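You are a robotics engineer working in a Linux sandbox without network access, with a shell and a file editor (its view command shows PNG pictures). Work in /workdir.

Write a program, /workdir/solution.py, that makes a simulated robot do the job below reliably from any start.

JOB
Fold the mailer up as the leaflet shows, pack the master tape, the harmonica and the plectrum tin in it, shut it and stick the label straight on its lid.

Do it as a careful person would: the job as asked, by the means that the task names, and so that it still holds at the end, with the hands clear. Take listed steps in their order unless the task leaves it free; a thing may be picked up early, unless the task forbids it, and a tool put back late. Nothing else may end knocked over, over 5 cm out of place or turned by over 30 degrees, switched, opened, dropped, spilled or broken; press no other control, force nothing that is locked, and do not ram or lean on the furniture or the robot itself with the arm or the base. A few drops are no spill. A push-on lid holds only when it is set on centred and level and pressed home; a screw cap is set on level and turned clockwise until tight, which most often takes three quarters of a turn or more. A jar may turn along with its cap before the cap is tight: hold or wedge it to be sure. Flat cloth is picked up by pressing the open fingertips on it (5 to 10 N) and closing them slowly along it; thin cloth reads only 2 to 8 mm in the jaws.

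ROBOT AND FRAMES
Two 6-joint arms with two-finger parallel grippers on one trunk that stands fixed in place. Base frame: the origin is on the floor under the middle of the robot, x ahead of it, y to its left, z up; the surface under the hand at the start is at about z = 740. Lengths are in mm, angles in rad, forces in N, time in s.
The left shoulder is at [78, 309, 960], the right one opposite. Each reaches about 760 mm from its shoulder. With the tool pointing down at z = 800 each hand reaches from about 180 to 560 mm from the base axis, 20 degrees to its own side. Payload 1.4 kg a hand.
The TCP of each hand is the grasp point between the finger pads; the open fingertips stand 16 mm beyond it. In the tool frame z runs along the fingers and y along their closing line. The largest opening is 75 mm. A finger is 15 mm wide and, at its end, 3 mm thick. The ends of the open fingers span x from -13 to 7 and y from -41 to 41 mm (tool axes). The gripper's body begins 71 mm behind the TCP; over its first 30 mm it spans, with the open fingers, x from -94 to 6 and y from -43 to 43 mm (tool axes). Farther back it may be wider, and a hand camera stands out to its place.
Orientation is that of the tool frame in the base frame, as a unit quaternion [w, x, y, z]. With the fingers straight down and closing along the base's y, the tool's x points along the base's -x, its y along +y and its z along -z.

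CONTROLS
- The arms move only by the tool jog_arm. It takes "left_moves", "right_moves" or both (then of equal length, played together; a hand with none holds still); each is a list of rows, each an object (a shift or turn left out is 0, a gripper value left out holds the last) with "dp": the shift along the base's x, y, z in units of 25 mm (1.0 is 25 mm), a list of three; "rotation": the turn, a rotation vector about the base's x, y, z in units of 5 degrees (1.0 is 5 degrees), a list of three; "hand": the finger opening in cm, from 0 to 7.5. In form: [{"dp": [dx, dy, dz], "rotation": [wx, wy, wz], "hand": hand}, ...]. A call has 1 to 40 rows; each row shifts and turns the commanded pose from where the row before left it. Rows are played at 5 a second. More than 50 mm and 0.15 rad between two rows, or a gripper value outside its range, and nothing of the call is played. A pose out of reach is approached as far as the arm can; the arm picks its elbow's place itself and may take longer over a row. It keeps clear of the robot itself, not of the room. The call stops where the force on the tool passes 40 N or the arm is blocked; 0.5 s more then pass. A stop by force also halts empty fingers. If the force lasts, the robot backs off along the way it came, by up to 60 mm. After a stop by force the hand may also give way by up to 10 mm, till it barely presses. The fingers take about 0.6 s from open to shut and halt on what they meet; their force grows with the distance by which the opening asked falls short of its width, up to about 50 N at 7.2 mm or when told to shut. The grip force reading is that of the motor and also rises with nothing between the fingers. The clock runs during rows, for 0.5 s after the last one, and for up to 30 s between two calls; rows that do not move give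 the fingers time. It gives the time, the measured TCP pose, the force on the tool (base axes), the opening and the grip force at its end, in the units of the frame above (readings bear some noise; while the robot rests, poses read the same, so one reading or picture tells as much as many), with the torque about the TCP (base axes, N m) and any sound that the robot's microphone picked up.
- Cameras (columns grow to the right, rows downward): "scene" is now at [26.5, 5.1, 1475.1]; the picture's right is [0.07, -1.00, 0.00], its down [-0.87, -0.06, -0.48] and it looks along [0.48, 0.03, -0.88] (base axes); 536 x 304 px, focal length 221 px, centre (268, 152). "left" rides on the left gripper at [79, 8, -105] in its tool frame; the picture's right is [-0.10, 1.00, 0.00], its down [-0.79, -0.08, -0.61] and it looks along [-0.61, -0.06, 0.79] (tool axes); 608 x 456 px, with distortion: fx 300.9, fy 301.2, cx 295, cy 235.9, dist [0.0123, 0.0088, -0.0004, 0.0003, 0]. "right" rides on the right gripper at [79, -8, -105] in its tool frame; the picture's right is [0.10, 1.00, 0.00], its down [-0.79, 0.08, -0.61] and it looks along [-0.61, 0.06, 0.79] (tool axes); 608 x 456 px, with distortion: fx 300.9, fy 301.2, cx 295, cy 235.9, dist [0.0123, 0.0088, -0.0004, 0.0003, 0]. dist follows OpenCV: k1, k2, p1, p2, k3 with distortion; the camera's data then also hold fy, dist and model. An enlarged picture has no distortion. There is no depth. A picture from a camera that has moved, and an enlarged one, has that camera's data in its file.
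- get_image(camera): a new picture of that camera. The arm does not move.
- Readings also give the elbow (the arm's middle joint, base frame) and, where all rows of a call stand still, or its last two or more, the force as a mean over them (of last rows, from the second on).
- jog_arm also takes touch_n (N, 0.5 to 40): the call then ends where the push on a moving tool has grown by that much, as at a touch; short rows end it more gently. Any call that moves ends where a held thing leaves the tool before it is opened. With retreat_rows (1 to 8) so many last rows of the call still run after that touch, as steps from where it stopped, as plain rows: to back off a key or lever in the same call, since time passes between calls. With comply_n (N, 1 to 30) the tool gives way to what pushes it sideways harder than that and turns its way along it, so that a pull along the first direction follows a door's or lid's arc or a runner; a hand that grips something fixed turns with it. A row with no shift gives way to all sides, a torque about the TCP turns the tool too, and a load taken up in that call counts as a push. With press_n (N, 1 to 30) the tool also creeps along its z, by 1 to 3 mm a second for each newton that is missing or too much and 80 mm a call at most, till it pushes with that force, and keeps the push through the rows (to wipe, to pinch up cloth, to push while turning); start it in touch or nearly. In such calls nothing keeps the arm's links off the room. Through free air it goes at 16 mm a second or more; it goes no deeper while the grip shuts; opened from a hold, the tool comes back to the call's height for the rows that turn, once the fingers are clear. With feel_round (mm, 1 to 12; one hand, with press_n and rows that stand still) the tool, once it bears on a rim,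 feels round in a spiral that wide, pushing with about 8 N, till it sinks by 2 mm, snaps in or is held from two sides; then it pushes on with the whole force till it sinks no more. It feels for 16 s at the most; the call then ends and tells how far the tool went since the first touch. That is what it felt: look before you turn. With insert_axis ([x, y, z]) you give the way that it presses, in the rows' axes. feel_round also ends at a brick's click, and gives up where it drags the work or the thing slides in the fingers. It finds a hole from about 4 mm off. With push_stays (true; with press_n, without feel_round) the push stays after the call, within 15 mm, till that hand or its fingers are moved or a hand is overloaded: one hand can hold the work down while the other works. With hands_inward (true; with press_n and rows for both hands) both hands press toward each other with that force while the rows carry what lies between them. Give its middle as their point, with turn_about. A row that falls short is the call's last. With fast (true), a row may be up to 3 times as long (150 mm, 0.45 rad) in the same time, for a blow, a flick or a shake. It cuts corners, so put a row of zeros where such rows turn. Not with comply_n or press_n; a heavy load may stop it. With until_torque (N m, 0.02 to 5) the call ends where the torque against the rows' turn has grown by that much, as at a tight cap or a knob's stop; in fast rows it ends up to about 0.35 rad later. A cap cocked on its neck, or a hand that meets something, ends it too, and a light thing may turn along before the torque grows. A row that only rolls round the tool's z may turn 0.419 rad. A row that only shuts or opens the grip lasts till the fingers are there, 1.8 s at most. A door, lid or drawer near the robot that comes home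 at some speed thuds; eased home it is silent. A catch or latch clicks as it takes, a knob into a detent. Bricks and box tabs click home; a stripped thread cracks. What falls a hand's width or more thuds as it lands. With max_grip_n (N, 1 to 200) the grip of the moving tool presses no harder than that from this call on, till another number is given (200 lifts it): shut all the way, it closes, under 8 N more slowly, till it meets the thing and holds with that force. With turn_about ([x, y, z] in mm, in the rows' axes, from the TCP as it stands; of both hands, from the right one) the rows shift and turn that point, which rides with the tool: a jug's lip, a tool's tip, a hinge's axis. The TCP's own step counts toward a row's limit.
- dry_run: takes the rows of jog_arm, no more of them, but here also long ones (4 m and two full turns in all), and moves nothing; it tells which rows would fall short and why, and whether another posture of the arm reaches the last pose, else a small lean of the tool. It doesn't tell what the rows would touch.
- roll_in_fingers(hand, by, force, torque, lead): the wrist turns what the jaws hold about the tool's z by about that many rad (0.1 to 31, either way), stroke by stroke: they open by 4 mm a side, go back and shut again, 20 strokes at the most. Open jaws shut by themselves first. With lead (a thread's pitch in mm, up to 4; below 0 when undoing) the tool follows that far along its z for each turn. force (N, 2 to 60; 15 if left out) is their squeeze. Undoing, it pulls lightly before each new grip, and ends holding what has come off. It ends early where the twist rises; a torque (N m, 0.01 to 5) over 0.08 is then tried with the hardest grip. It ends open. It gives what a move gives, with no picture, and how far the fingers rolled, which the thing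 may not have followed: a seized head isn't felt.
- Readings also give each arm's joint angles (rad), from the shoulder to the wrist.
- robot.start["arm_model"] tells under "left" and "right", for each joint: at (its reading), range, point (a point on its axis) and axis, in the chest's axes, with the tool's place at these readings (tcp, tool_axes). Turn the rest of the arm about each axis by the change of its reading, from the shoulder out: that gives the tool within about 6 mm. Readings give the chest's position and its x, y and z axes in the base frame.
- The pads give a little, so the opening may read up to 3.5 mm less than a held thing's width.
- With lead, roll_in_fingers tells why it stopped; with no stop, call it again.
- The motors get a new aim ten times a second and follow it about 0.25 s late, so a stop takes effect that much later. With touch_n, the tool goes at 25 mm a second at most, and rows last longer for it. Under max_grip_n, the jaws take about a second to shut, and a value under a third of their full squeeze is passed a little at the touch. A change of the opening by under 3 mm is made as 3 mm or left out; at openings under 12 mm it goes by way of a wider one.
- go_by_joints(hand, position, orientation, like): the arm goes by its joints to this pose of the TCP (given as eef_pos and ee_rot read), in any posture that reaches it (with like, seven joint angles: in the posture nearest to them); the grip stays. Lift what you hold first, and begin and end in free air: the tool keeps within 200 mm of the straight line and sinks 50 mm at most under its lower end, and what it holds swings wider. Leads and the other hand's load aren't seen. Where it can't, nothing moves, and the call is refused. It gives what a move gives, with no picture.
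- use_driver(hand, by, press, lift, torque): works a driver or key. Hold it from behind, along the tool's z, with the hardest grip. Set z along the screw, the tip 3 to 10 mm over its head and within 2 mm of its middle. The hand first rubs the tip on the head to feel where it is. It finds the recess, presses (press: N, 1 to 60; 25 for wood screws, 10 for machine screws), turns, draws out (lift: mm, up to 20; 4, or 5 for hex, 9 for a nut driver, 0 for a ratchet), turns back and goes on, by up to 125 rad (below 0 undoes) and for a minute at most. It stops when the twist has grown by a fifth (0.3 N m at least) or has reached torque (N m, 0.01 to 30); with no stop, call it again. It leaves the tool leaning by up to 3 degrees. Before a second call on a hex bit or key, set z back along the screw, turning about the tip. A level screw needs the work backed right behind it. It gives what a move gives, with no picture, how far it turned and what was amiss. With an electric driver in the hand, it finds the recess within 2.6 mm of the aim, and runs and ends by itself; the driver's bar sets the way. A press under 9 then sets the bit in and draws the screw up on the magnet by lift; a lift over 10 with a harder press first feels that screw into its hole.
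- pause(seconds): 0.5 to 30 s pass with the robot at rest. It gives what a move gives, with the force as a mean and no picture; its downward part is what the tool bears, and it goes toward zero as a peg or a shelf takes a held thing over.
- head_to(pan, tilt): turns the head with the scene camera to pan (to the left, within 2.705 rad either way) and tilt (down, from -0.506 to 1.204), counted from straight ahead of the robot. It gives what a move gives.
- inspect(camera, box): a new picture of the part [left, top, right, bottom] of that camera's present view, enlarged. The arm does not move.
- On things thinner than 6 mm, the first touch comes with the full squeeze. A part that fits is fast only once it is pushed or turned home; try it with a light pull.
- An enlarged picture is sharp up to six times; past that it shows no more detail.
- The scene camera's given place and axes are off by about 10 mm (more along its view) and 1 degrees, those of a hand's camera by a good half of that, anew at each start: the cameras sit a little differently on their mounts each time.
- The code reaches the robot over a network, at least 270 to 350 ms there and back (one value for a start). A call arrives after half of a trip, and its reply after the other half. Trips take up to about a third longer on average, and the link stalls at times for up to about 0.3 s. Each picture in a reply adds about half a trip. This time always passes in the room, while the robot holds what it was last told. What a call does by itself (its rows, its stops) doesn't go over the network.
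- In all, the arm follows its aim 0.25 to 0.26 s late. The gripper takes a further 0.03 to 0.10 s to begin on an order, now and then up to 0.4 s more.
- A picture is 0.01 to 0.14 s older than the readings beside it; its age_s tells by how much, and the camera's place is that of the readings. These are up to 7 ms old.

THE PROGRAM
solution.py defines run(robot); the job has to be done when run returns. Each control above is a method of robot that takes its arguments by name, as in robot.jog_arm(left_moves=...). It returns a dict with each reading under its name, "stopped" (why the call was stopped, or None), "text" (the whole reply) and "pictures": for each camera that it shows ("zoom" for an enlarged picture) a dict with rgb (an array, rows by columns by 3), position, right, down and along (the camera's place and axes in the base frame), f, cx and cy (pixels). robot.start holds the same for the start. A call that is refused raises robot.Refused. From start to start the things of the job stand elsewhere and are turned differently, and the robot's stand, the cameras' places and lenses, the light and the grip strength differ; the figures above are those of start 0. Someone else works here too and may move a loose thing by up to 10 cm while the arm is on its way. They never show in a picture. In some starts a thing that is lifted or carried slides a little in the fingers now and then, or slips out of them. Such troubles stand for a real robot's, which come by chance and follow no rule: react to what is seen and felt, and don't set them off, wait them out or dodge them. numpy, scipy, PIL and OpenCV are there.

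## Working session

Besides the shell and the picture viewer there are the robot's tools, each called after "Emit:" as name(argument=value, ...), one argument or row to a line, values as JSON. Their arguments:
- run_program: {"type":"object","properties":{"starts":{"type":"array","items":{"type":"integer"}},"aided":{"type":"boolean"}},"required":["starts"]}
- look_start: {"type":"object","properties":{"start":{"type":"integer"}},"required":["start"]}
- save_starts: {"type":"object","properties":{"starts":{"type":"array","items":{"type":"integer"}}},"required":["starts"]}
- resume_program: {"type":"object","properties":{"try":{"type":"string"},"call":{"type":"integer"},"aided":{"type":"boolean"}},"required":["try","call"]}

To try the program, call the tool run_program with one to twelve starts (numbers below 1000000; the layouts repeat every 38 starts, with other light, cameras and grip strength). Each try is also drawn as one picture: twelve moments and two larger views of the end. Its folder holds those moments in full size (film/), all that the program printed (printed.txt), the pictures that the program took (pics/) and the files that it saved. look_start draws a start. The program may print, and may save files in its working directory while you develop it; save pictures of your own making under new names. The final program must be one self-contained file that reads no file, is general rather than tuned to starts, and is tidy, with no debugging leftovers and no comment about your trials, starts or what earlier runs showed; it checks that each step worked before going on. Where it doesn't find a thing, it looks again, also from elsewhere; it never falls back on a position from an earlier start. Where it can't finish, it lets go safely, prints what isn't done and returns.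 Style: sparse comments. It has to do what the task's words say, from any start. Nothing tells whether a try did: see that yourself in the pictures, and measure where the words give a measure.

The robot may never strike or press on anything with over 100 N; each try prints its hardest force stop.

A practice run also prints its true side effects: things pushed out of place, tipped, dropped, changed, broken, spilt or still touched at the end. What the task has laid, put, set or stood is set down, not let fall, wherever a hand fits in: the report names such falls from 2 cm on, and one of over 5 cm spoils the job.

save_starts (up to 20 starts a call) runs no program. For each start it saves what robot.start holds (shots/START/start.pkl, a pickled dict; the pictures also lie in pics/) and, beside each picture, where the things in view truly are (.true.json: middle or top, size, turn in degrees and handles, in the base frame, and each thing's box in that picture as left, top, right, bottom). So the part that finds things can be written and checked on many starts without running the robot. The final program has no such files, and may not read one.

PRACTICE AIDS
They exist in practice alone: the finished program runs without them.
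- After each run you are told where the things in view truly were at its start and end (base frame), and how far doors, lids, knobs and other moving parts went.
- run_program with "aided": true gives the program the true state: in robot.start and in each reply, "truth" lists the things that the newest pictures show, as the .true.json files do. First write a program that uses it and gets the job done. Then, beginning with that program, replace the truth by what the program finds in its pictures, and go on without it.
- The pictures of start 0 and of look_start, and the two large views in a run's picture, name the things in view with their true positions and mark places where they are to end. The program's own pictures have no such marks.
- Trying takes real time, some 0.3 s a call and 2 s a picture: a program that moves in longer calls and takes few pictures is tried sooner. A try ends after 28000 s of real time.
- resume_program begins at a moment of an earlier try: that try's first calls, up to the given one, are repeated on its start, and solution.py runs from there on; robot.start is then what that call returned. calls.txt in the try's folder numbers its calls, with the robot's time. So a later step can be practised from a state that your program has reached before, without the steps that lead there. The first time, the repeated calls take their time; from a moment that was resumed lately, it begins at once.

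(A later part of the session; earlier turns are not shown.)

```bash
cd /workdir; cat task.py lid.py
```

```text
from cal import *


def hold(rig, a, T, force=16):
    rig.move({a: raised(T, 14)}, speed=20)
    rig.move({a: [T, T]}, push={a: [DOWN * 0, DOWN * force]}, speed=6, rest=1)


def let_go(rig, a, *then):
    rig.move({a: [a.aim, raised(a.aim, 8), *then]}, push={a: [DOWN * 2, DOWN * 0]}, speed=20)


def flap_normal(F, angle):
    return F[:3, :3] @ polar(angle + 90, 1)


def over_edge(F, way, reach, y):
    return placed(F, (reach + 10, y, 70), flap_axes(9, -10, 7, way), EDGE * (1, way, 1))


def get_under(rig, a, F, way, reach, y, squeeze):
    """Press a fingertip against the edge of a flat flap, lift the flap by friction and twist the tip under it."""
    tip, push = EDGE * (1, way, 1), -squeeze * F[:3, 0]

    def at(x, z, lean=9, twist=-10, spin=7):
        return placed(F, (x, y, z), flap_axes(lean, twist, spin, way), tip)

    def radius():
        return np.hypot(*apply(inv(F) @ a.at, tip)[::2])
    for lean in (9, 12, 6, 9, 14):
        rig.move({a: at(reach + 10, 16, lean)}, speed=20)
        rig.move({a: [at(reach + 8, z, lean) for z in (8, -.5)]}, speed=5)
        rig.move({a: at(reach, -.5, lean)}, push={a: push + DOWN}, rest=1)
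        r = radius()
        steps = [(7, lean, -10, 7), (11, lean, 8, 7), (15, lean, 25, 2), (18, 19, 25, 2), (20, 28, 25, 2)]
        if abs(r - reach) < 10:
            rig.move({a: [at(np.sqrt(r * r - z * z), z, *turns) for z, *turns in steps]}, push={a: push}, speed=6, spin=6)
            log('under', r - reach, radius() - r, rig.angles())
            if radius() > r - 9:
                return rig.move({a: at(np.sqrt(r * r - 32 * 32), 32, 42, 25, 2)}, push={a: push * .7}, speed=6, spin=6)
        rig.move({a: [raised(a.aim, 6), at(reach + 15, 35)]}, push={a: 0 * UP}, speed=15)
    raise Failed('a flap could not be lifted')


def sweep(rig, a, F, way, steps, **options):
    """Push a flap round its crease; a step is (angle, radius, place along the crease, lean, twist, force)."""
    poses = [placed(F, polar(angle, r, y, 2), flap_axes(lean, twist, 0, way)) for angle, r, y, lean, twist, _ in steps]
    rig.move({a: poses}, push={a: [flap_normal(F, s[0]) * s[5] for s in steps]}, **options)
    log('sweep', steps[-1], rig.angles())


def fold_back_wall(rig, m):
    L, R = rig.arms
    F = crease(m.T, 0, 56.5, 90)
    rest = tip_pose(apply(m.T, (0, -12, 2)), hand_axes(L, 55))
    go(rig, m, L, raised(rest, 70), 0)
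    go(rig, m, R, over_edge(F, 1, 245, 5), 0)
    hold(rig, L, rest, 18)
    get_under(rig, R, F, 1, 245, 5, 6.5)
    sweep(rig, R, F, 1, [(14, 234, 5, 58, 22, 0), (24, 228, 5, 68, 20, 0), (36, 220, 5, 70, 15, 1), (50, 212, 5, 72, 15, 1), (63, 200, 5, 72, 15, 1)], speed=16)
    sweep(rig, R, F, 1, [(63, 130, 5, 72, 15, 1), (66, 62, 5, 68, 15, 3), (90, 60, 5, 56, 15, 5), (115, 60, 5, 48, 15, 7), (141, 60, 5, 42, 15, 10)], speed=12, rest=85)
    sweep(rig, R, F, 1, [(115, 60, 5, 48, 15, 3), (90, 60, 5, 56, 15, 0), (60, 70, 5, 62, 15, 0), (40, 140, 5, 55, 15, 0)], speed=15)
    let_go(rig, L, raised(rest, 70))
    m.angles['back'] = 84


def fold_front_wall(rig, m):
    """Rock the blank back by its standing lid to get a finger under the front wall, then fold that."""
    L, R = rig.arms
    F, B = crease(m.T, 0, -56.5, -90), crease(m.T, 0, 56.5, 90)
    rest = tip_pose(apply(m.T, (35, 13, 2)), hand_axes(R, 3, 24))

    def lid(turned, r=220):
        return placed(B, polar(m.angles['back'] + turned, r, -25, -3), flap_axes(4, 22, 0, 1))

    def edge(r, z, lean=18):
        return placed(F, (r, -28, z), flap_axes(lean, 20, 0, -1))
    go(rig, m, L, edge(84, 50), 0)
    go(rig, m, R, lid(9, 270), 0)
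    rig.move({R: lid(9), L: edge(84, 9)}, speed=20)
    rig.move({R: lid(-33)}, speed=10, rest=2)
    log('rocked', rig.angles()); rig.zoom(m.points())
    rig.move({L: edge(55, 9, 36)}, speed=10, spin=5)
    rig.move({R: [lid(0), lid(9, 270)]}, speed=12)
    go(rig, m, R, pose(m.T[:3, :3] @ (10, -22, 60)) @ rest)
    hold(rig, R, rest, 14)
    log('held', rig.angles())
    sweep(rig, L, F, -1, [(22, 57, -28, 46, 20, 2), (45, 57, -25, 52, 20, 3), (65, 56, -22, 52, 10, 3.5), (90, 56, -22, 53, 0, 4), (115, 56, -22, 54, 0, 6), (141, 56, -22, 55, 0, 10)], speed=10, rest=85)
    sweep(rig, L, F, -1, [(115, 56, -22, 54, 0, 3), (90, 56, -22, 50, 0, 0), (60, 70, -22, 40, 0, 0), (60, 130, -22, 25, 0, 0)], speed=15)
    m.angles['front'] = 82
    stand_by(rig, m, L)
    let_go(rig, R, pose(m.T[:3, :3] @ (20, -5, 95)) @ rest)


def carry(rig, m, path):
    """Slide the mailer along by its front wall."""
    R = rig.right
    F = crease(m.T, 0, -56.5, -90)
    grasp = inv(m.T) @ placed(F, polar(m.angles['front'], 44, 40), flap_axes(3, 26, 0, -1))
    above = pose(-45 * grasp[:3, 2]) @ grasp
    go(rig, m, R, m.T @ above, 40)
    rig.move({R: m.T @ grasp}, speed=12, rest=1)
    rig.grip(R, 0, 3)
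    log('pinch', R.opening, rig.angles())
    rig.move({R: [B @ grasp for B in path]}, speed=15, spin=5, rest=1)
    m.T = path[-1]
    rig.grip(R, 36, 2)
    rig.move({R: m.T @ above})


def side_frame(m, a):
    """The crease of the side wall on this arm's side; y runs toward the lid on the right, toward the front on the left."""
    return crease(m.T, -83.3 * a.side, 0, 90 + 90 * a.side)


def fold_ear(rig, m, a, end):
    F, way = side_frame(m, a), -a.side
    wall = m.angles['back' if end > 0 else 'front']
    root = 56.5 + 18 / np.tan(np.radians(wall))

    def at(angle, r=37, behind=3):
        x, _, y = polar(angle, r, 0, behind)
        turns = ((53, 53, 50, 48), (15, 17, 27, 34), (0, -3, -17, -26)) if end > 0 else ((55,) * 4, (11, 18, 18, 5), (0,) * 4)
        lean, twist, spin = (np.interp(angle, (0, 60, 115, 154), v) for v in turns)
        return placed(F, (x - 3.3, (root - y) * end * way, 17), flap_axes(lean, twist, spin, way), (6 if end > 0 else np.interp(angle, (60, 120), (-4, 6)), 0, 16))

    def push(angle, force):
        x, _, y = polar(angle + 90, force)
        return F[:3, :3] @ (x, -y * end * way, 0)
    clear = 16 if end > 0 else 24
    go(rig, m, a, raised(at(0, 85, clear), 25), 0)
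    rig.move({a: [at(0, 70, clear), at(0, 39, clear - 6)]}, speed=15)
    steps = [(0, 0), (20, 1), (45, 1.6), (70, 1.8), (95, 2), (120, 2.2), (154, 2.3)]
    rig.move({a: [at(angle) for angle, _ in steps]}, push={a: [push(*s) for s in steps]}, speed=9, rest=20)
    log('ear', rig.angles())
    rig.move({a: [at(120), at(95), at(70), raised(at(30, 80, 0), 15)]}, push={a: [push(120, 1), push(95, 0)]}, speed=15)
    m.angles[('bear' if end > 0 else 'fear') + a.hand[0].upper()] = 82
    log('ear', rig.angles())


def hold_floor(rig, m, a, x=-50, force=20):
    rest = tip_pose(apply(m.T, (x * a.side, -7, 2)), hand_axes(a, 36, 0, 90))
    go(rig, m, a, pose(m.T[:3, :3] @ (-20 * a.side, -5, 60)) @ rest, 0)
    hold(rig, a, rest, force)


def roll_side_wall(rig, m, a):
    F, way = side_frame(m, a), -a.side
    y = -14 * way
    go(rig, m, a, over_edge(F, way, 145.4, 0), 0)
    get_under(rig, a, F, way, 145.4, 0, 6.5)
    sweep(rig, a, F, way, [(28, 134, 0, 58, 24, .5), (48, 128, y, 62, 22, .8), (70, 124, y, 60, 22, 1), (90, 121, y, 54, 25, 1)], speed=14)

    def jaws(angle, lean, opening, r=50):
        """The inner fingertip on the inner wall, which has turned by this angle from the upright."""
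        top = polar(90, 71) + polar(90 + angle / 2, 6.8)
        return placed(F, top + polar(90 + angle, r, y, 1.5), flap_axes(lean, 25, 0, way), (1, way * opening / 2, 16))
    steps = [(22, 52, 40), (45, 48, 74), (70, 37, 74), (90, 28, 68), (112, 17, 58), (135, 10, 46), (158, 4, 29), (178, 0, 11)]
    rig.move({a: [jaws(*s) for s in steps]}, grip={a: [s[2] for s in steps]},
             push={a: [DOWN * np.interp(s[0], (45, 90, 135, 178), (1, 2, 2, 0)) for s in steps]}, speed=7, spin=4)
    rig.grip(a, 0, 4)
    log('squeezed', a.opening, rig.angles())
    m.angles.update({k + a.hand[0].upper(): 90 for k in ('outer', 'top', 'inner', 'fear', 'bear')})


def astride(m, a, z):
    """The jaws over this arm's side wall, leaning so that the gripper's rail lies along its top."""
    return placed(side_frame(m, a), (-3.4, -16 * a.side, z), flap_axes(0, 41, 0, -a.side), (6, 0, 16))


def latch_side_wall(rig, m, a):
    before = rig.clicks
    rig.grip(a, 25, 2)
    rig.move({a: astride(m, a, 22)}, speed=8, rest=1)
    rig.grip(a, 0, 4)
    rig.grip(a, 0, 2, max_grip_n=6)
    rig.move({a: [astride(m, a, z) for z in (14, 8, 5)]}, push={a: [DOWN * f for f in (6, 10, 15)]}, speed=5, rest=2)
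    log('latch', a.opening, rig.clicks - before, rig.angles())
    rig.move({a: astride(m, a, 8)}, push={a: DOWN * 10}, grip={a: 0}, rest=3, max_grip_n=200)
    m.angles.update(front=87, back=87)


def shift_by_wall(rig, m, a, goal):
    rig.move({a: astride(m, a, 10)}, push={a: 0 * UP})
    m.T = goal
    rig.move({a: astride(m, a, 10)}, speed=12, spin=4)
    rig.move({a: astride(m, a, 8)}, push={a: DOWN * 12}, rest=1)


def straighten_back(rig, m, a, x=-10):
    """Push the back wall upright from behind."""
    F, way = side_frame(m, a), -a.side

    def at(angle, x=x, lean=76, twist=7):
        y, _, z = polar(angle, 48, 0, 1.5)
        return placed(F, (x, (56.5 + y) * way, z), flap_axes(lean, twist, 4, way), (6, 0, 16))
    start = m.angles['back'] - 13
    go(rig, m, a, at(start, 45, 62, 16), 0)
    rig.move({a: [at(start, 15), at(start), at(80), at(95)]}, push={a: [0 * UP, 0 * UP, -m.T[:3, 1], -3 * m.T[:3, 1]]}, speed=8, rest=8)
    log('straight', rig.angles())
    rig.move({a: [at(85), at(76), at(68)]}, push={a: [-m.T[:3, 1], 0 * UP]}, speed=4)
    rig.move({a: [at(68, 15), at(68, 45, 62, 16)]}, speed=15)
    m.angles['back'] = 83
    log('straight', rig.angles())


def straighten_front(rig, m, a):
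    F, y = crease(m.T, 0, -56.5, -90), -58 * a.side
    start = m.angles['front'] - 14
    go(rig, m, a, placed(F, polar(start, 90, y), flap_axes(30, 15, 0, a.side)), 0)
    sweep(rig, a, F, a.side, [(start, 55, y, 30, 15, 0), (94, 55, y, 26, 15, 2.5)], speed=8, rest=12)
    sweep(rig, a, F, a.side, [(65, 55, y, 30, 15, 0), (65, 90, y, 30, 15, 0)], speed=10)
    m.angles['front'] = 83
from task import *


def lid_frame(m):
    """At the lid's hinge: x to the right, y along the lid, z toward its inner side."""
    return m.T @ panel_poses(m.angles)['lid'] @ pose((0, 127.2, .5))


def leave_wall(rig, m, a):
    rig.move({a: astride(m, a, 14)}, push={a: 0 * UP}, speed=8)
    rig.grip(a, 34, 2)
    rig.move({a: pose(m.T[:3, :3] @ (0, -55, 90)) @ a.aim}, speed=20)


def lid_grasp(m, back=0):
    way = np.array([np.cos(np.radians(25)), -np.sin(np.radians(25)), 0])
    return placed(lid_frame(m), np.array([-55, 48, 0]) - back * way, tool_axes(way, (0, -1, 0)))


def pinch_lid(rig, m):
    L = rig.left
    go(rig, m, L, lid_grasp(m, 95), 45)
    rig.move({L: lid_grasp(m)}, speed=15, rest=1)
    rig.grip(L, 0, 4)
    log('lid pinch', L.opening, rig.angles())


def fold_tuck(rig, m):
    L, R = rig.arms
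    F = lid_frame(m) @ pose((0, 110, 0))

    def at(angle, r=52, behind=2, x=25):
        y, _, z = polar(angle, r, 0, behind)
        return tip_pose(apply(F, (x, y, z)), hand_axes(R, np.interp(angle, (0, 90), (45, 30)), np.interp(angle, (0, 45, 90, 130), (4, 4, 20, 45)), 20), (6, 0, 16))

    def push(angle, force):
        y, _, z = polar(angle + 90, force)
        return F[:3, :3] @ (0, y, z)
    go(rig, m, R, at(0, 58, 15, 105), 0)
    rig.move({R: at(0, 52, 14)}, speed=15)
    steps = [(0, 0), (12, 3), (28, 5), (45, 5), (70, 4), (90, 4), (108, 4)]
    rig.move({R: [at(angle) for angle, _ in steps]}, push={R: [push(*s) for s in steps], L: [-push(*s) for s in steps]}, speed=9, rest=20)
    log('tuck', rig.angles())
    rig.move({R: [at(85), at(60), at(45), at(35, 80, 20)]}, push={R: [push(85, 1), 0 * UP], L: 0 * UP}, speed=15)
    m.angles['tuck'] = 61
    log('tuck', rig.angles())


def fold_wing(rig, m, a, give):
    """Fold a wing in; its crease gives forward by up to so many mm."""
    way, other = -a.side, rig.arms[a is rig.left]

    def at(angle, r=44, behind=2, u=62):
        lean, twist, spin = (np.interp(angle, (0, 30, 60, 115, 154), v) for v in ((64, 64, 62, 62, 66), (14, 36, 34, 30, 34), (0, 0, -3, -17, -26)))
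        x, _, z = polar(angle, r, 0, behind + max(0, twist - angle) * .4)
        F = lid_frame(m) @ pose((0, 0, give * np.interp(angle, (0, 25, 95, 125, 155), (0, .85, 1, .3, -.8))))
        return tip_pose(apply(F, ((72.3 + x) * way, u, z)), side_frame(m, a)[:3, :3] @ flap_axes(lean, twist, spin, way), (6, 0, 16))

    def push(angle, force):
        x, _, z = polar(angle + 82, force)
        return lid_frame(m)[:3, :3] @ (x * way, 0, z)
    go(rig, m, a, at(0, 95, 12, 80), 0)
    rig.move({a: [at(0, 80, 12, 70), at(0, 44, 8)]}, speed=15)
    steps = [(0, 0), (12, 1.5), (28, 2.5), (45, 3), (70, 3.5), (95, 3.5), (120, 3.5), (140, 3.5), (156, 3.5)]
    brace = other.push
    rig.move({a: [at(angle) for angle, _ in steps]}, push={a: [push(*s) for s in steps], other: [brace - .7 * push(*s) for s in steps]}, speed=8, rest=20)
    log('wing', rig.angles())
    rig.move({a: [at(120), at(95), at(70), at(30, 90, 0, 70)]}, push={a: [push(120, 1), 0 * UP], other: brace}, speed=15)
    m.angles['wing' + a.hand[0].upper()] = 85
    log('wing', rig.angles())


def front_grasp(m, a, back=0):
    T = placed(crease(m.T, 0, -56.5, -90), polar(m.angles['front'], 46, -30 * a.side), flap_axes(3, 42, 0, a.side))
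    return T @ pose((0, 0, -back))


def pinch_front(rig, m, a):
    go(rig, m, a, front_grasp(m, a, 55), 36)
    rig.move({a: front_grasp(m, a)}, speed=12, rest=1)
    rig.grip(a, 0, 3)
    rig.move({}, push={a: DOWN * 6}, rest=1)
    log('front pinch', a.opening, rig.angles())


def release(rig, a, opening, back):
    rig.move({}, push={a: 0 * UP}, grip={a: opening}, rest=2)
    rig.move({a: a.aim @ pose((0, 0, -back))}, speed=20)


def hold_wall_top(rig, m, a):
    """One fingertip presses on the side wall's top; the other, against its outer face, keeps it on the rim."""
    def at(x, z):
        return placed(side_frame(m, a), (x, 8 * a.side, z), flap_axes(50, 5, 0, -a.side), (1, -a.side * 4.5, 16))
    go(rig, m, a, at(25, 90), 9)
    rig.move({a: [at(10, 73), at(-5, 73)]}, speed=6, rest=1)
    rig.move({a: at(-5, 71)}, push={a: DOWN * 18}, rest=1)
    log('top', rig.angles())


def shut_lid(rig, m):
    """With the jaws over the lid's front edge, one finger brings the lid down and the other steers the tuck flap in."""
    L = rig.left

    def point(angle, r, behind=0.):
        z, _, y = polar(angle, r, 0, behind)
        return np.array([0, -y, z])

    def jaws(tip, lean, y):
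        return placed(m.T, tip + (5, 58, 72.5), rx(np.radians(lean)) @ ry(-.7) @ tool_axes(DOWN, (-1, 0, 0)), (5, y, 16))

    def on_tuck(lid, tuck, lean, r, on_flap, on_lid=0):
        return jaws(point(lid, 110) + point(lid + tuck, r, 2), lean, -24), m.T[:3, :3] @ (point(lid + tuck + 90, on_flap) + point(lid + 90, on_lid))

    def on_lid(lid, u, lean, force):
        return jaws(point(lid, u, 2), lean, 24), m.T[:3, :3] @ point(lid + 90, force)
    steps = [on_tuck(0, 38, 22, 35, 0), on_tuck(0, 61, 16, 33, 0), on_tuck(5, 72, 10, 33, .8), on_tuck(9, 86, 5, 33, 2), on_tuck(8, 97, 0, 33, 2.7), on_tuck(7, 106, 0, 35, 3),
             on_tuck(15, 109, 2, 40, 2.8, 1.5), on_tuck(22, 111, 4, 41, 2.8, 2.5), on_tuck(30, 112, 7, 41, 2.8, 2.8), on_tuck(38, 113, 10, 41, 2.8, 3), on_tuck(45, 114, 14, 40, 2.8, 3),
             on_tuck(52, 114, 17, 39, 2.8, 3), on_tuck(59, 114, 20, 37, 2.8, 3), on_tuck(66, 114, 24, 35, 2.8, 3), on_tuck(71, 114, 26, 33, 2.8, 3)]
    go(rig, m, L, pose(m.T[:3, :3] @ (-20, 0, 20)) @ steps[0][0], 48)
    rig.lead(L, steps, speed=8, spin=4)
    steps = [on_lid(73, 76, 12, 3.5), on_lid(81, 82, 3, 4), on_lid(90, 88, -3, 6)]
    for T, push in steps:
        rig.move({L: T}, push={L: push}, speed=8, spin=4)
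        log(apply(L.at, TIP) - apply(L.aim, TIP), rig.angles())
    rig.move({}, push={L: DOWN * 9}, rest=15); log(rig.angles())
    m.angles['lid'] = 90
    let_go(rig, L, raised(L.aim, 70)); log(rig.angles())
```

```bash
cd /workdir; cat pack.py label.py devrun.py dev.py f1.py p1.py sv.py layouts.py lg.sh ends.sh rr.py t6.py t7.py
```

```text
from lid import *

CORNER = np.array([6, 0, 16.])


def grasp_of(thing):
    """The hand in the frame of a thing that it holds across its width."""
    lean = 15 if thing is HARMONICA else 35
    return tip_pose((0, 0, 1.5 - thing.size[2] / 2), ry(-np.radians(lean)) @ tool_axes(DOWN, (-1, 0, 0)), CORNER)


def facing(a, T):
    """The same block, turned so that its length points away from this arm's shoulder."""
    away = T[:3, 3] - (60, 300 * a.side, 0)
    return T if away[:2] @ T[:2, 0] > 0 else T @ level(0, 0, 180, 0)


def pick(rig, m, thing, T):
    R = rig.right
    T, grasp = facing(R, T), grasp_of(thing)
    for _ in range(3):
        go(rig, m, R, backed(T @ grasp, 75), 75, rest=1)
        seen, match, share = spot(rig.look('right'), thing, T[2, 3], T[:3, 3], 130)
        seen = seen @ level(0, 0, 180 * (seen[:3, 0] @ T[:3, 0] < 0), 0)
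        shift, T = gap(seen, T), seen
        log('item', thing.name, T[:3, 3], yaw_of(T), match, share, shift, rig.truth.get(thing.name, {}).get('centre'))
        if shift[0] < 15:
            break
    rig.move({R: [backed(T @ grasp, 45), backed(T @ grasp, 25)]}, grip={R: min(75, thing.size[1] + 26)}, speed=15, rest=1)
    rig.show(R, 'near item')
    rig.move({R: T @ grasp}, speed=8, rest=1)
    rig.show(R, 'at item')
    rig.grip(R, 0, 6, max_grip_n=25)
    log('grip', R.opening)
    R.load = apply(inv(grasp), filled(corners(thing)))
    rig.move({R: [raised(T @ grasp, z) for z in (12, 45)]}, speed=12, rest=1)


def put_in(rig, m, thing, height):
    R = rig.right
    place = level(0, 1, 90, 3 + height + thing.size[2] / 2)
    if thing is HARMONICA:
        place = level(0, 4, 180, 6 + height + thing.size[2] / 2) @ pose((0, 0, 0), rot((1, 0, 0), -15))

    def at(z):
        return raised(m.T @ place, z) @ grasp_of(thing)
    above = 88 - height
    go(rig, m, R, pose(-25 * m.T[:3, 1]) @ at(above + 10), rest=1)
    rig.look('right'); rig.zoom(m.points())
    rig.move({R: [at(above), at(25)]}, speed=12, rest=1)
    rig.show(R, 'over')
    rig.move({R: at(-1)}, speed=6, rest=1)
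    rig.show(R, 'down'); log(rig.truth.get(thing.name))
    R.load = R.load[:0]
    rig.grip(R, thing.size[1] + 9, max_grip_n=200)
    rig.move({R: [at(20), at(above), pose(-25 * m.T[:3, 1]) @ at(above + 10)]}, speed=14)
from pack import *


def bent(angle):
    """The label's near end, turned up about the feeder's lip."""
    return pose((0, -15, 0), rx(-np.radians(angle))) @ pose((0, 15, 0))


def label_grasp(slant, flip):
    """The hand in the frame of the label's near end."""
    return tip_pose((0, -30, 0), rz(np.radians(slant)) @ tool_axes((0, 1, 0), (flip, 0, 0)))


def label_place(box):
    return box @ level(21, -1, 0, 71)


def take_label(rig, m, T, grasp, pitch):
    L = rig.left

    def at(y, z):
        return T @ pose((0, y, z)) @ bent(pitch) @ grasp
    go(rig, m, L, at(-35, -2), 40, rest=1)
    rig.move({L: [at(-15, -2), at(2, -2)]}, speed=7, rest=1)
    rig.move({L: at(0, 0)}, grip={L: 0}, rest=4)
    rig.move({L: [at(0, 12), at(8, 36), at(8, 75), at(-20, 100)]}, speed=7)
    L.load = apply(inv(grasp) @ bent(8), filled(corners(LABEL)))


def lay_label(rig, m, grasp, pitch):
    L, R = rig.arms
    touch = 75 * np.sin(np.radians(pitch + 7))

    def at(y, z):
        return label_place(m.T) @ pose((0, y, z)) @ bent(pitch) @ grasp
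    ahead = 75 - 75 * np.cos(np.radians(pitch + 7))
    go(rig, m, L, at(ahead, touch + 20), rest=1)
    for _ in range(2):
        view = rig.zoom(apply(label_place(m.T), block((-70, 70), (-70, 70), (0, 60))), 0)
        held = L.at @ inv(grasp)
        T, share = fit_block(view, LABEL, lambda x: held @ level(*x[:3], 0) @ bent(8 + x[3]), (8, 4, 6, 2))
        slip = inv(held) @ T
        log('held label', slip[:3, 3], yaw_of(slip), share, T[:3, 3], yaw_of(T), rig.truth['label'])
        grasp = inv(level(*slip[:2, 3], yaw_of(slip), 0)) @ grasp
        rig.move({L: at(ahead, touch + 20)}, speed=8, rest=1)
    rig.move({L: [at(ahead, touch), at(ahead * .55, touch * .65), at(2, 13)]}, speed=5, rest=1); rig.watch('low')
    rest = tip_pose(apply(label_place(m.T), (3, 30, 0)), hand_axes(R, 35, 0, 70))
    go(rig, m, R, raised(rest, 45), 0)
    hold(rig, R, rest, 6); rig.watch('press')
    L.load = L.load[:0]
    rig.move({L: at(2, 16)}, grip={L: 12}, rest=3)
    rig.move({L: [at(-12, 11), at(-35, 9), at(-55, 35)]}, speed=6); rig.watch('back')
    stand_by(rig, m, L)
    let_go(rig, R, raised(rest, 40))


def press_label(rig, m):
    R = rig.right

    def at(y, z=0):
        return tip_pose(apply(label_place(m.T), (0, y, z)), m.T[:3, :3] @ rz(np.pi / 2) @ hand_axes(R, 0, 15))
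    go(rig, m, R, at(30, 40), 28)
    for y in (30, 0, -30):
        hold(rig, R, at(y), 8)
        rig.move({}, rest=4, push={R: R.push}); rig.watch('dab')
        let_go(rig, R, at(y, 14))
    rig.move({R: at(-30, 50)})
import sys, traceback
from dev2 import *
import room, plan, cal, task, lid, pack, label, job
from job import *
for mod in (room, plan, cal, task, lid, pack, label, job): mod.log=log
def main(robot, resume=None, until=None, steps=None):
    names=[f.__name__ for f in job.STEPS]
    if resume:
        g,e=DevRig.restore(robot,*resume); m=e['m']; first=names.index(resume[1])+1
    else:
        g=DevRig(robot); m=Mailer(level(*MIDDLE,0)); first=0
    try:
        for f in steps or job.STEPS[first:names.index(until)+1 if until else None]:
            log('==',f.__name__); f(g,m); g.checkpoint(f.__name__,m=m)
    except Failed as e:
        log('FAILED',e,[f'{x.name}:{x.lineno}' for x in traceback.extract_tb(e.__traceback__)[1:]])
        g.zoom(m.points()); log(g.angles())
    except Exception: log('CRASH',traceback.format_exc())
    finally: g.dump()
import pickle, time, os
from kin import *
np.set_printoptions(precision=1, suppress=True, linewidth=200)
HANDS = ('left', 'right')

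def log(*a):
    with open('log.txt', 'a') as f: print(*a, file=f)

def meas(r, h):
    w = r[h + '_ee_rot']
    return pose(r[h + '_eef_pos'], Rot.from_quat([*w[1:], w[0]]).as_matrix())

def between(A, B, t):
    return pose(A[:3, 3] + t * (B[:3, 3] - A[:3, 3]), turn(t * rotvec(B[:3, :3] @ A[:3, :3].T)) @ A[:3, :3])

class Bot:
    def __init__(self, robot):
        self.robot = robot; self.r = robot.start; self.rec = []
        self.cmd = {h: meas(self.r, h) for h in HANDS}
        self.truth = {t['name']: t for t in self.r.get('truth', [])}
    def at(self, h): return meas(self.r, h)
    def q(self, h): return np.delete(self.r[h + '_joint angles'], 2)
    def force(self, h): return np.array(self.r.get(h + '_mean force', self.r[h + '_wrist_force']))
    def note(self, kind, r, **k):
        self.rec.append(dict(kind=kind, r={a: b for a, b in r.items() if a != 'pictures'}, state={a: b for a, b in self.r.items() if a != 'pictures'}, cmd={h: self.cmd[h].copy() for h in HANDS}, **k))
        for t in r.get('truth', []): self.truth[t['name']] = t
    def save(self): pickle.dump(self.rec, open('rec.pkl', 'wb'))
    def go(self, left=None, right=None, v=30, w=7, gl=None, gr=None, wait=0, **k):
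        paths = {h: ([p] if isinstance(p, np.ndarray) else list(p)) for h, p in (('left', left), ('right', right)) if p is not None}
        grip = {'left': gl, 'right': gr}
        for h in HANDS:
            if grip[h] is not None and h not in paths: paths[h] = [self.cmd[h]]
        n = max(len(p) for p in paths.values())
        rows = {h: [] for h in paths}
        for i in range(n):
            goal = {h: p[min(i, len(p) - 1)] for h, p in paths.items()}
            m = max(1, *[int(np.ceil(max(np.linalg.norm(goal[h][:3, 3] - self.cmd[h][:3, 3]) / v, np.degrees(np.linalg.norm(rotvec(goal[h][:3, :3] @ self.cmd[h][:3, :3].T))) / w) - 1e-6)) for h in paths])
            for h in paths:
                A, B = self.cmd[h], goal[h]
                row = dict(dp=((B[:3, 3] - A[:3, 3]) / m / 25).tolist(), rotation=(np.degrees(rotvec(B[:3, :3] @ A[:3, :3].T)) / m / 5).tolist())
                if grip[h] is not None: row['hand'] = grip[h] / 10
                rows[h] += [row] * m
                self.cmd[h] = B.copy()
        for h in rows: rows[h] += [{}] * wait
        total = len(next(iter(rows.values())))
        for a in range(0, total, 40):
            self.r = self.robot.jog_arm(**{h + '_moves': rows[h][a:a + 40] for h in rows}, **k)
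            self.note('go', self.r)
            if self.r['stopped']:
                log('STOPPED', self.r['stopped'])
                for h in rows: self.cmd[h] = self.at(h)
                break
        return self.r
    def show(self, h, tag=''):
        A, C = self.at(h), self.cmd[h]
        log(f"{tag} t={self.r['time']} {h} at {A[:3,3]} err {A[:3,3]-C[:3,3]} rot {np.degrees(rotvec(A[:3,:3]@C[:3,:3].T))} dq {np.degrees(self.q(h)-ik(h,C)[0])} F {self.force(h)} open {self.r[h+'_opening']} gf {self.r[h+'_grip_force']}")
    def pic(self, cam, box=None, tag=''):
        r = self.robot.get_image(camera=cam) if box is None else self.robot.inspect(camera=cam, box=[float(b) for b in box])
        p = next(iter(r['pictures'].values()))
        self.note('pic', r, pic=p, cam=cam, tag=tag)
        return p
    def angles(self):
        return {n[7:]: t['now'] for n, t in self.truth.items() if 'now' in t}

def look_pose(target, dist, z, x):
    """Tool pose whose camera looks at target from dist."""
    R = tool_axes(z, x)
    return pose(np.array(target) - R @ (np.array([79, 0, -105]) + dist * np.array([-.61, 0, .79])), R)
from sv import *
from mont import *
import json
data=[]
for s in (0,2,5,12,20,26):
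    st=pickle.load(open(f'shots/{s}/start.pkl','rb')); V=views(f'064_start{s}')
    for d in V:
        if d['cam']!='scene' and d['f'][0]>400:
            h=d['cam']; M=inv(read_pose(st,h))@View(st['pictures'][h]).T
            data.append((s,h,load_view(d),M,d['arms'][HANDS.index(h)][1]))
def outline(edge,opening,counts):
    P,W=[],[]
    for s in(-1,1):
        e=(np.array(edge,float)+(0,opening/2,0))*(1,s,1)
        for i,n in counts:
            P+=[e[i]+(e[i+1]-e[i])*t for t in np.linspace(.2,.8,n)]; W+=[unit(e[i+1]-e[i])*s]*n
    return np.array(P),np.array(W)
EDGE0=[(6,5.7,-6),(6,2.5,14.5),(6,1.8,16),(6,0,16),(-4,0,16),(-24,0,-4)]; CNT=((0,8),(2,3),(3,4),(4,8))
def fitf(view,M,points,ways,reaches=(36,24,14,8,4,4)):
    light=np.log(view.smooth.sum(-1)+20); x=np.zeros(6); sig=np.array([4]*3+[.3]*3)
    px=lambda x,p=points: view.project(p,nudge(x*sig)@M)
    for reach in reaches:
        uv=px(x); d=px(x,points+ways)-uv; n=d[:,::-1]*(-1,1)/np.linalg.norm(d,axis=1,keepdims=True)
        steps=np.arange(-reach-2,reach+2.1,.5); prof=view.sample(light,uv[:,None]+steps[:,None]*n[:,None])
        rise=np.minimum(prof[:,6:-2]-prof[:,2:-6],1)*(prof[:,:-8]<np.median(prof[:,0])+.3)
        seen,keep=uv+steps[4:-4][rise.argmax(1),None]*n,rise.max(1)>.12
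        for _ in range(3):
            e=np.sum((px(x)-seen)*n,1); w=keep/(1+(e/(reach/2))**2)/2
            x=least_squares(lambda x:np.r_[np.sum((px(x)-seen)*n,1)*w,x],x).x
    return x*sig,px(x),seen,n,keep
if __name__=='__main__':
    ims=[]
    for s,h,v,M,o in data:
        P,W=outline(EDGE0,o,CNT); x,uv,seen,n,keep=fitf(v,M,P,W); e=np.sum((uv-seen)*n,1)
        print(s,h[0],o,x,(np.abs(e)<2.5).sum(),np.round(e[[0,7,9,11,14,15,22,23,30,32,34,37,38,45]]))
        if s in(0,12,26):
            img=v.rgb.copy()
            for p,q in zip(uv,seen): cv2.circle(img,tuple(p.round().astype(int)),1,(255,255,0),-1); cv2.circle(img,tuple(q.round().astype(int)),1,(255,0,0),-1)
            ims.append(Image.fromarray(img))
    montage(ims,3,640,'view/a.png')
from c3 import *
import time,sys
import room, plan, cal, task, lid, pack, label, job
from job import *
for mod in (room, cal, task, lid, pack, label, job): mod.log=lambda *a:0
plan.log=print
def scene(s):
    g,v=start_view(s); survey(g,v); t=layout(s); g.truth={}
    if len(g.things['leaflet'])<2000: g.things['leaflet']=np.vstack([g.things['leaflet'],filled(block((800,801),(-200,200),(740,1100)))])
    a=np.array(t['master tape']['centre']); h=np.array(t['harmonica']['centre'])
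    p=t.get('purple post tray'); note_tray(g,level(*p['centre'][:2],p['yaw']-90*(p['size'][0]>200),748) if p else level(*h[:2],np.degrees(np.arctan2(*(a-h)[1::-1]))+90,748))
    note_label(g,level(*t['label']['centre'][:2],t['label']['yaw'],815))
    return g,Mailer(level(*t['mailer']['centre'][:2],t['mailer']['yaw'])),t
FULL=lambda n:{k+n:90 for k in ('outer','top','inner','fear','bear')}
if __name__=='__main__':
  for s in map(int,sys.argv[1:]):
    g,m,t=scene(s); t0=time.time(); o=[]
    plan.log=lambda *a:o.append(f'{a[2].round().astype(int)} {a[3]:.0f} r{a[5]:.0f}' if a[0]=='place' else f'({a[1]}/{a[2]} {a[5]:.0f} {a[6]:.0f} {a[7]:.0f})')
    goal=place_for(g,m,(408,51,179),fold_back_wall); worst=99; tree=cKDTree(obstacles(g))
    while gap(goal,m.T)[0]>1 or gap(goal,m.T)[1]>1:
        path,sp=press_spots(g,m,slide_path(g,m,goal),PRESS_SPOTS)
        for T in path: m.T=T; worst=min(worst,tree.query(m.cloud())[0].min())
    o.append(f'w{worst:.0f}')
    m.angles=dict(back=80); m.T=place_for(g,m,(408,51,179),fold_front_wall)
    m.angles=dict(back=72,front=84); m.T=place_for(g,m,(430,-3,-91),right_work)
    m.angles=dict(back=87,front=87,**FULL('R')); place_for(g,m,(433,-93,-92),left_work,lambda rig,m:leave_wall(rig,m,rig.left),fold_flaps,shut)
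    print(s,' | '.join(o),'%.0fs'%(time.time()-t0),flush=True)
"""sv.py RUN n1 n2 ...: draw model on stored views (indices), pose from truth or given"""
import sys,glob,pickle
from dev2 import *
from room import *
def draw(v,m,col=(255,255,0)):
    img=v.rgb.copy(); img[v.hidden>0]=img[v.hidden>0]*.7
    for p in m.outlines(): cv2.polylines(img,[(v.project(p)*8).round().astype('i4')],True,col,1,cv2.LINE_AA,3)
    return img
def views(run):
    return pickle.load(open(sorted(glob.glob(f'runs/{run}*'))[-1]+'/views.pkl','rb'))
from dev2 import *
import json,glob
def layout(s):
    t={}
    for f in sorted(glob.glob(f'/workdir/shots/{s}/pics/*.true.json')):
        for x in json.load(open(f))['things']: t.setdefault(x['name'],x)
    return t
def rect(t):
    a,b=t['size'][0]/2,t['size'][1]/2
    return apply(level(*t['centre'][:2],t['yaw']),[(a,b,0),(-a,b,0),(-a,-b,0),(a,-b,0)])
if __name__=='__main__':
    tiles=[]
    for s in range(38):
        t=layout(s); st=pickle.load(open(f'shots/{s}/start.pkl','rb')); v=View(st['pictures']['scene'])
        k=5.5; Y,X=np.meshgrid(700-k*np.arange(236),1000-k*np.arange(180))
        uv=v.project(np.stack([X,Y,0*X+740],-1)).astype('f4')
        im=cv2.remap(v.rgb,uv[...,0],uv[...,1],cv2.INTER_LINEAR)
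        px=lambda p:np.round(np.c_[(700-p[:,1])/k,(1000-p[:,0])/k]).astype(np.int32)
        for n in('label feeder','purple post tray'):
            if n in t: cv2.polylines(im,[px(rect(t[n]))],True,(255,255,0))
        for n,P in panel_poses({}).items():
            cv2.polylines(im,[px(apply(level(390,0,-90)@P,[(x,y,0) for x,y in PANELS[n][3]]))],True,(255,0,0))
        cv2.putText(im,f"{s} {t['mailer']['yaw']:.0f}" if 'mailer' in t else str(s),(2,14),0,.5,(255,255,255),1)
        tiles.append(im)
    tiles+=[tiles[0]*0]*2
    cv2.imwrite('view/a.png',np.vstack([np.hstack(tiles[i:i+8]) for i in range(0,40,8)])[...,::-1])
#!/bin/bash
d=$(ls -d runs/${1}* | tail -1); echo $d; grep -v ^travel $d/log.txt | sed -E 's/ (fear|bear|outer|top|inner)[LR]=[-0-9.]+//g'
#!/bin/bash
# ends.sh RUN N: last N log lines of each start
for d in runs/${1}*; do echo "#### $d"; grep -v '^travel' $d/log.txt | grep -v '^sight' | tail -${2:-4} | cut -c1-${3:-230}; done
import sys,pickle,glob
from dev2 import *
d=sorted(glob.glob(f'runs/{sys.argv[1]}*'))[-1]; rec=pickle.load(open(d+'/rec.pkl','rb')); a,b=int(sys.argv[2]),int(sys.argv[3]); hs=sys.argv[4] if len(sys.argv)>4 else 'lr'
for r in rec:
    if a<=r['n']<=b:
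        print(r['n'],round(r['t']),*[f"| {h} tip{apply(x['at'],TIP).round().astype(int)} e{(apply(x['at'],TIP)-apply(x['aim'],TIP)).round().astype(int)} lag{np.degrees(x['lag']).round(1)} F{x['felt'].round().astype(int)} p{x['push'].round().astype(int)}" for h,x in zip('lr',r['arms']) if h in hs])
from opt import *
from layouts import layout
def grasp(th,ph,flip):
    R=rx(-np.radians(th))@rz(np.radians(ph))@tool_axes((0,1,0),(flip,0,0))
    return tip_pose((0,-31,3),R)
def ok(T,o=30):
    q,mg=ik('left',T); p=arm_points('left',q,o); h=apply(T,hand_points(o))
    return min(np.degrees(mg),(p[:,2].min()-740)/2,(h[:,::2]-BODY).max(1).min()/2)
C=[(th,ph,f) for th in range(25,66,5) for ph in range(-60,46,10) for f in (1,-1)]
C=[c for c in C if ok(level(430,-90,-90)@level(22,2,0,71)@grasp(*c))>6]
for s in range(38):
    t=layout(s)['label']; T=level(*t['centre'][:2],t['yaw'],815)
    good=[(c,round(min(ok(T@grasp(*c)),ok(T@pose((0,-35,0))@grasp(*c))))) for c in C]
    good=[g for g in good if g[1]>6]; good.sort(key=lambda g:g[0][0]+abs(g[0][1])/5)
    print(s,t['centre'][:2],t['yaw'],good[:2],[g for g in good if g[0][1]==0][:1])
from layouts import *
from label import *
class A: side=-1; hand='right'
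def q_ok(T,o=75):
    q,mg=ik('right',T); h=apply(T,hand_points(o))
    return np.degrees(mg),(h[:,::2]-BODY).max(1).min()
for s in range(38):
    t=layout(s); o=f'{s:2d}'
    for th in (TAPE,TIN,HARMONICA):
        if th.name not in t: o+=' | -'; continue
        T=level(*t[th.name]['centre'][:2],t[th.name]['yaw'],t[th.name]['centre'][2]); r=[]
        for f in (0,180):
            G=facing(A,T)@level(0,0,f,0)@grasp_of(th); v=np.min([q_ok(G),q_ok(backed(G,75)),q_ok(raised(G,45))],0); r.append(f'{v[0]:4.0f},{min(v[1],99):3.0f}')
        o+=f" | {T[:2,3].round().astype(int)} r{np.hypot(T[0,3]-60,T[1,3]+300):.0f} "+' '.join(r)
    print(o,'tray' if 'purple post tray' in t else '', 'feed' if 'label feeder' in t else '')
```

```bash
cd /workdir; cat dev2.py c3.py mont.py; cat solution.py; ls runs | tail -20; cat shots/0/pics/000_left.json; ls shots | wc -l
```

```text
import pickle, os, time, sys
import rig as R_
from rig import *
np.set_printoptions(precision=1, suppress=True, linewidth=200)
def log(*a):
    f=sys._getframe(1)
    if type(f.f_locals.get('rig')).__name__=='Rehearsal': return
    with open('log.txt', 'a') as f: print(*[round(float(x),2) if isinstance(x,(float,np.floating)) else x for x in a], file=f)
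R_.log=log
SHORT={'mailer front wall':'front','mailer back wall':'back','mailer lid':'lid','mailer tuck flap':'tuck'}
for s_,n_ in (('left','L'),('right','R')):
    for a_,b_ in (('outer wall','outer'),('wall top','top'),('inner wall','inner'),('front ear','fear'),('back ear','bear'),('lid wing','wing')): SHORT[f'mailer {s_} {a_}']=b_+n_
class DevRig(Rig):
    def __init__(self, robot):
        self.n=0; self.rec=[]; self.truth={t['name']:t for t in robot.start.get('truth',[])}; self.views=[]
        super().__init__(robot)
    def call(self,name,**k):
        r=super().call(name,**k); self.n+=1
        for t in r.get('truth',[]): self.truth[t['name']]=dict(t,n=self.n)
        if r.get('stopped'): log('STOPPED',self.n,r['stopped'])
        if name=='jog_arm':
            for l in r['text'].split('\n'):
                if not l.startswith(('stops so far','stopped in','truth','time','left_','right_','chest','head','left joints','right joints')): log('  TEXT',self.n,l[:200])
        return r
    def look(self,*a,**k):
        v=super().look(*a,**k)
        self.views.append(dict(n=self.n,cam=a[0],T=v.T.copy(),f=v.f,c=v.c,k=v.k,rgb=v.rgb,hidden=v.hidden,wood=v.wood,truth=dict(self.truth),arms=[(x.at,x.opening,x.q) for x in self.arms]))
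        return v
    def play(self,*a,**k):
        try: super().play(*a,**k)
        finally: self.note()
    def note(self):
        import check
        A=[check.arm_balls(x.hand,x.at,x.opening) for x in self.arms]; d=check.ball_gap(A[0][0],A[1][0]); mg=[np.degrees(min((x.q-Q_LOW).min(),(Q_HIGH-x.q).min())) for x in self.arms]
        if d<30 or min(mg)<4: log('  TIGHT',self.n,'hands',round(d),'joint margins',np.array(mg))
        self.rec.append(dict(n=self.n,t=self.reply['time'],arms=[dict(q=x.q,lag=x.lag,at=x.at,aim=x.aim,felt=x.felt,push=x.push,way=x.way,cmd=x.command) for x in self.arms],reply={a:b for a,b in self.reply.items() if a not in('pictures','truth')}))
    def show(self,a,tag=''):
        log(tag,self.n,a.hand[0],'tip',apply(a.at,TIP),'err',apply(a.at,TIP)-apply(a.aim,TIP),'lag',np.degrees(a.lag),'F',a.felt,'open',a.opening)
    def angles(self):
        return ' '.join(f"{SHORT[n]}={t['now']}" for n, t in sorted(self.truth.items()) if 'now' in t and n in SHORT and t.get('n',0)>=self.n-1 and abs(t['now'])>.15)
    def dump(self):
        pickle.dump(self.rec,open('rec.pkl','wb')); pickle.dump(self.views,open('views.pkl','wb'))
    def checkpoint(self,tag,**extra):
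        d={k:v for k,v in self.__dict__.items() if k not in('robot','rec','views')}
        pickle.dump((d,extra),open(f'cp_{tag}.pkl','wb')); log('CHECKPOINT',tag,'call',self.n,'t',self.reply['time'])
    @classmethod
    def restore(cls,robot,run,tag):
        import glob
        d,extra=pickle.load(open(sorted(glob.glob(f'/workdir/runs/{run}*/cp_{tag}.pkl'))[-1],'rb'))
        self=cls.__new__(cls); self.__dict__.update(d); self.robot=robot; self.rec=[]; self.views=[]
        if 'things' not in d: self.things=np.vstack([apply(level(482,326,-97),filled(block((-59,59),(-60,60),(0,75)),12)),apply(level(469,-356,80),filled(block((-70,70),(-150,150),(0,20)),15))])
        if 'woods' not in d: self.woods={'scene':np.array([.48,.04,4.84]),'right':np.array([.31,.05,5.1]),'left':np.array([.31,.05,5.1])}
        for a in self.arms: a.lost=True
        return self,extra
def load_view(d):
    v=View(dict(rgb=d['rgb'],position=d['T'][:3,3],right=d['T'][:3,0],down=d['T'][:3,1],along=d['T'][:3,2],f=d['f'][0],fy=d['f'][1],cx=d['c'][0]+.5,cy=d['c'][1]+.5,dist=d['k']))
    v.hidden=d['hidden']; v.wood=d.get('wood'); return v

def tool_at(box,point,z,x,tip=TIP):
    R=box[:3,:3]@tool_axes(z,x)
    return pose(apply(box,point)-R@np.array(tip,float),R)
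from layouts import *
from see import *
class FakeRobot:
    def __init__(s,st): s.start=st
    def get_image(s,camera): return {'pictures':{camera:s.start['pictures'][camera]}}
def start_view(s):
    st=pickle.load(open(f'shots/{s}/start.pkl','rb')); g=Rig(FakeRobot(st)); return g,g.look('scene')
def largest(mask,size):
    mask=cv2.morphologyEx(mask.astype('u1'),cv2.MORPH_OPEN,np.ones((size,size)))
    n,parts,stats,_=cv2.connectedComponentsWithStats(mask)
    return (parts==1+stats[1:,4].argmax()) if n>1 else mask>0
if __name__=='__main__':
  tiles=[]
  for s in range(0,38,2):
    g,v=start_view(s); P=grid((50,-1000),(1300,1000),10,TABLE); uv=v.project(P); ins=v.inside(uv)
    tint=v.tint-v.wood
    wood=(np.abs(tint[...,0])<.14)&(np.abs(tint[...,1])<.035)&(tint[...,2]>-.45)
    W=(v.sample(wood.astype('f4'),uv)>.5)&ins
    Wh=(v.sample(v.weighed(white=1),uv)>.5)&ins
    im=cv2.remap(v.rgb,uv[...,0].astype('f4'),uv[...,1].astype('f4'),cv2.INTER_LINEAR)
    o=im.copy(); o[W]=(255,255,0); o[Wh]=(255,0,0)
    tiles.append(np.vstack([x.transpose(1,0,2)[::-1,::-1] for x in (im,o)]))
  tiles+=[tiles[0]*0]
  cv2.imwrite('view/a.png',cv2.resize(np.vstack([np.hstack(tiles[i:i+7]) for i in (0,7)]),None,fx=1.3,fy=1.3)[...,::-1])
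import sys,pickle
from PIL import Image, ImageDraw
def montage(ims,cols,w,out,labels=None):
    h=max(int(w*i.height/i.width) for i in ims)
    M=Image.new('RGB',(cols*w,h*((len(ims)+cols-1)//cols)))
    for k,i in enumerate(ims):
        j=i.resize((w,int(w*i.height/i.width)),Image.LANCZOS)
        if labels: ImageDraw.Draw(j).text((3,3),str(labels[k]),fill='yellow')
        M.paste(j,((k%cols)*w,(k//cols)*h))
    M.save(out)
if __name__=='__main__':
    import glob
    d=sorted(glob.glob(f'runs/{sys.argv[1]}*'))[-1]
    fs=sorted(f for f in glob.glob(d+'/pics/*.png') if '/000_' not in f)
    cols=int(sys.argv[2]); w=int(sys.argv[3])
    if len(sys.argv)>4:
        sel=eval(f'list(range({len(fs)}))[{sys.argv[4]}]') if ':' in sys.argv[4] else [int(x) for x in sys.argv[4].split(',')]
    else: sel=list(range(len(fs)))
    montage([Image.open(fs[i]) for i in sel],cols,w,'view/a.png',[f'{i} '+fs[i].split('/')[-1][:-4] for i in sel]); print(d,len(fs))
import sys
sys.path.insert(0,'/workdir')
from devrun import *
def exp(g,m):
    L,R=g.arms
    def where():
        g.move({},push={R:R.push}); t=g.truth['mailer']; return apply(level(*t['centre'][:2],t['yaw']),(0,55,2))
    g.zoom(m.points()); c=apply(m.T,(0,55,2))
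    go(g,m,R,raised(pressing(R,c),60),0)
    for force,out,near,spin,o,ax in ((7,45,0,0,0,0),(7,33,0,0,0,1),(7,45,15,0,0,1),(7,45,15,0,0,0),(7,55,0,0,0,1),(7,0,45,90,0,1),(7,0,45,0,0,1),(7,45,0,90,0,1),(7,45,0,45,0,1),(7,45,0,0,15,1),(4,45,0,0,0,1),(12,45,0,0,0,1)):
      o_=[]
      for way in(-1,1):
        p0=where(); p=p0+(9,-8,0); d=np.eye(3)[ax]*60.*way; Rm=hand_axes(R,out,near,spin); tip=(1,-o/2,16)
        g.move({R:tip_pose(p+(0,0,20),Rm,tip)},grip={R:o},rest=1); hold(g,R,tip_pose(p,Rm,tip),force); a=apply(R.at,TIP); p0=where()
        g.move({R:[tip_pose(p+d*k,Rm,tip) for k in(.1,1)]},push={R:force*(DOWN+.5*unit(d))},speed=12,rest=1); b=apply(R.at,TIP); F=R.felt; p1=where()
        o_+=['finger',b-a,'card',(p1-p0)[:2],'F',F]
        let_go(g,R,raised(R.aim,20))
      log(force,out,near,spin,o,'xy'[ax],*o_)
def run(robot): main(robot,('064_start0','look_round'),steps=[exp])
055_start33
055_start8
056_start21
057_start21
058_start21
058_start3
058_start8
059_start21
060_start21
061_start21
062_start21
063_start21
064_start0
064_start12
064_start2
064_start20
064_start26
064_start5
065_start0
066_start0
{"position": [204.3, 435.0, 1058.7], "right": [0.0886, 0.9961, 0.0009], "down": [0.7982, -0.0715, 0.5981], "along": [0.5958, -0.0523, -0.8014], "f": 300.9, "cx": 295.0, "cy": 235.9, "fy": 301.2, "dist": [0.0123, 0.0088, -0.0004, 0.0003, 0], "model": "radial", "age_s": 0.07}40
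```

```bash
cd /workdir; python3 f1.py
```

```text
0 l 75.1 [ 2.6  3.5  1.5  0.1  0.  -0.1] 34 [-1. -0.  1. -0. -0. -1.  1. -0.  1. -0.  1.  4.  4.  4.]
0 r 75.1 [ 1.4  0.9 -4.9  0.2  0.  -0.1] 41 [-1.  0.  3. -0. -1. -1.  0. -1.  1.  4.  1.  0. -1.  1.]
2 l 75.0 [-4.8 -1.8 16.5  0.1  0.1 -0.1] 31 [-1. -1.  3. -0. -0. -2.  1. -1.  1.  0.  4.  5.  5.  5.]
2 r 75.0 [-2.6  2.8 10.9  0.   0.  -0. ] 40 [-1.  0.  4.  1.  1. -1.  1. -1. -0.  4.  0.  0. -2.  1.]
5 l 75.0 [-5.8 -4.   7.6 -0.   0.   0.1] 31 [-0.  0.  4.  1.  0. -1.  1. -1.  0. -0.  4.  4.  4.  4.]
5 r 75.0 [-0.7 -0.8  2.3  0.2  0.  -0.1] 39 [-1.  0.  4.  0. -0. -1.  1. -0.  1.  4.  1.  1. -1.  1.]
12 l 75.0 [-13.7  -3.    6.2   0.1   0.1  -0.1] 31 [-2. -0.  3.  0.  0. -1.  0. -1.  0.  0.  4.  4.  4.  4.]
12 r 75.0 [ 2.1 -3.8 -5.   0.2  0.  -0.1] 41 [-2.  0.  3. -1. -1. -1.  1. -0.  1.  4.  0.  1. -1.  1.]
20 l 75.0 [-2.4  1.2  2.9  0.2  0.1 -0.2] 34 [-1.  0.  2. -0. -0. -2.  1. -1.  1.  0.  1.  4.  4.  4.]
20 r 75.0 [-1.8  2.7  3.2 -0.   0.  -0. ] 40 [-0.  1.  4.  0.  1. -1.  1. -1. -0.  4.  0.  0. -1.  1.]
26 l 75.0 [-5.3 -2.  16.5  0.1  0.1 -0.1] 31 [-1. -1.  3. -0. -0. -2.  1. -1.  0.  1.  4.  5.  5.  5.]
26 r 75.0 [-2.4  2.2 10.9  0.1  0.  -0. ] 40 [-1.  1.  4.  1.  1. -1.  1. -0.  0.  4.  1.  1. -2.  1.]
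```

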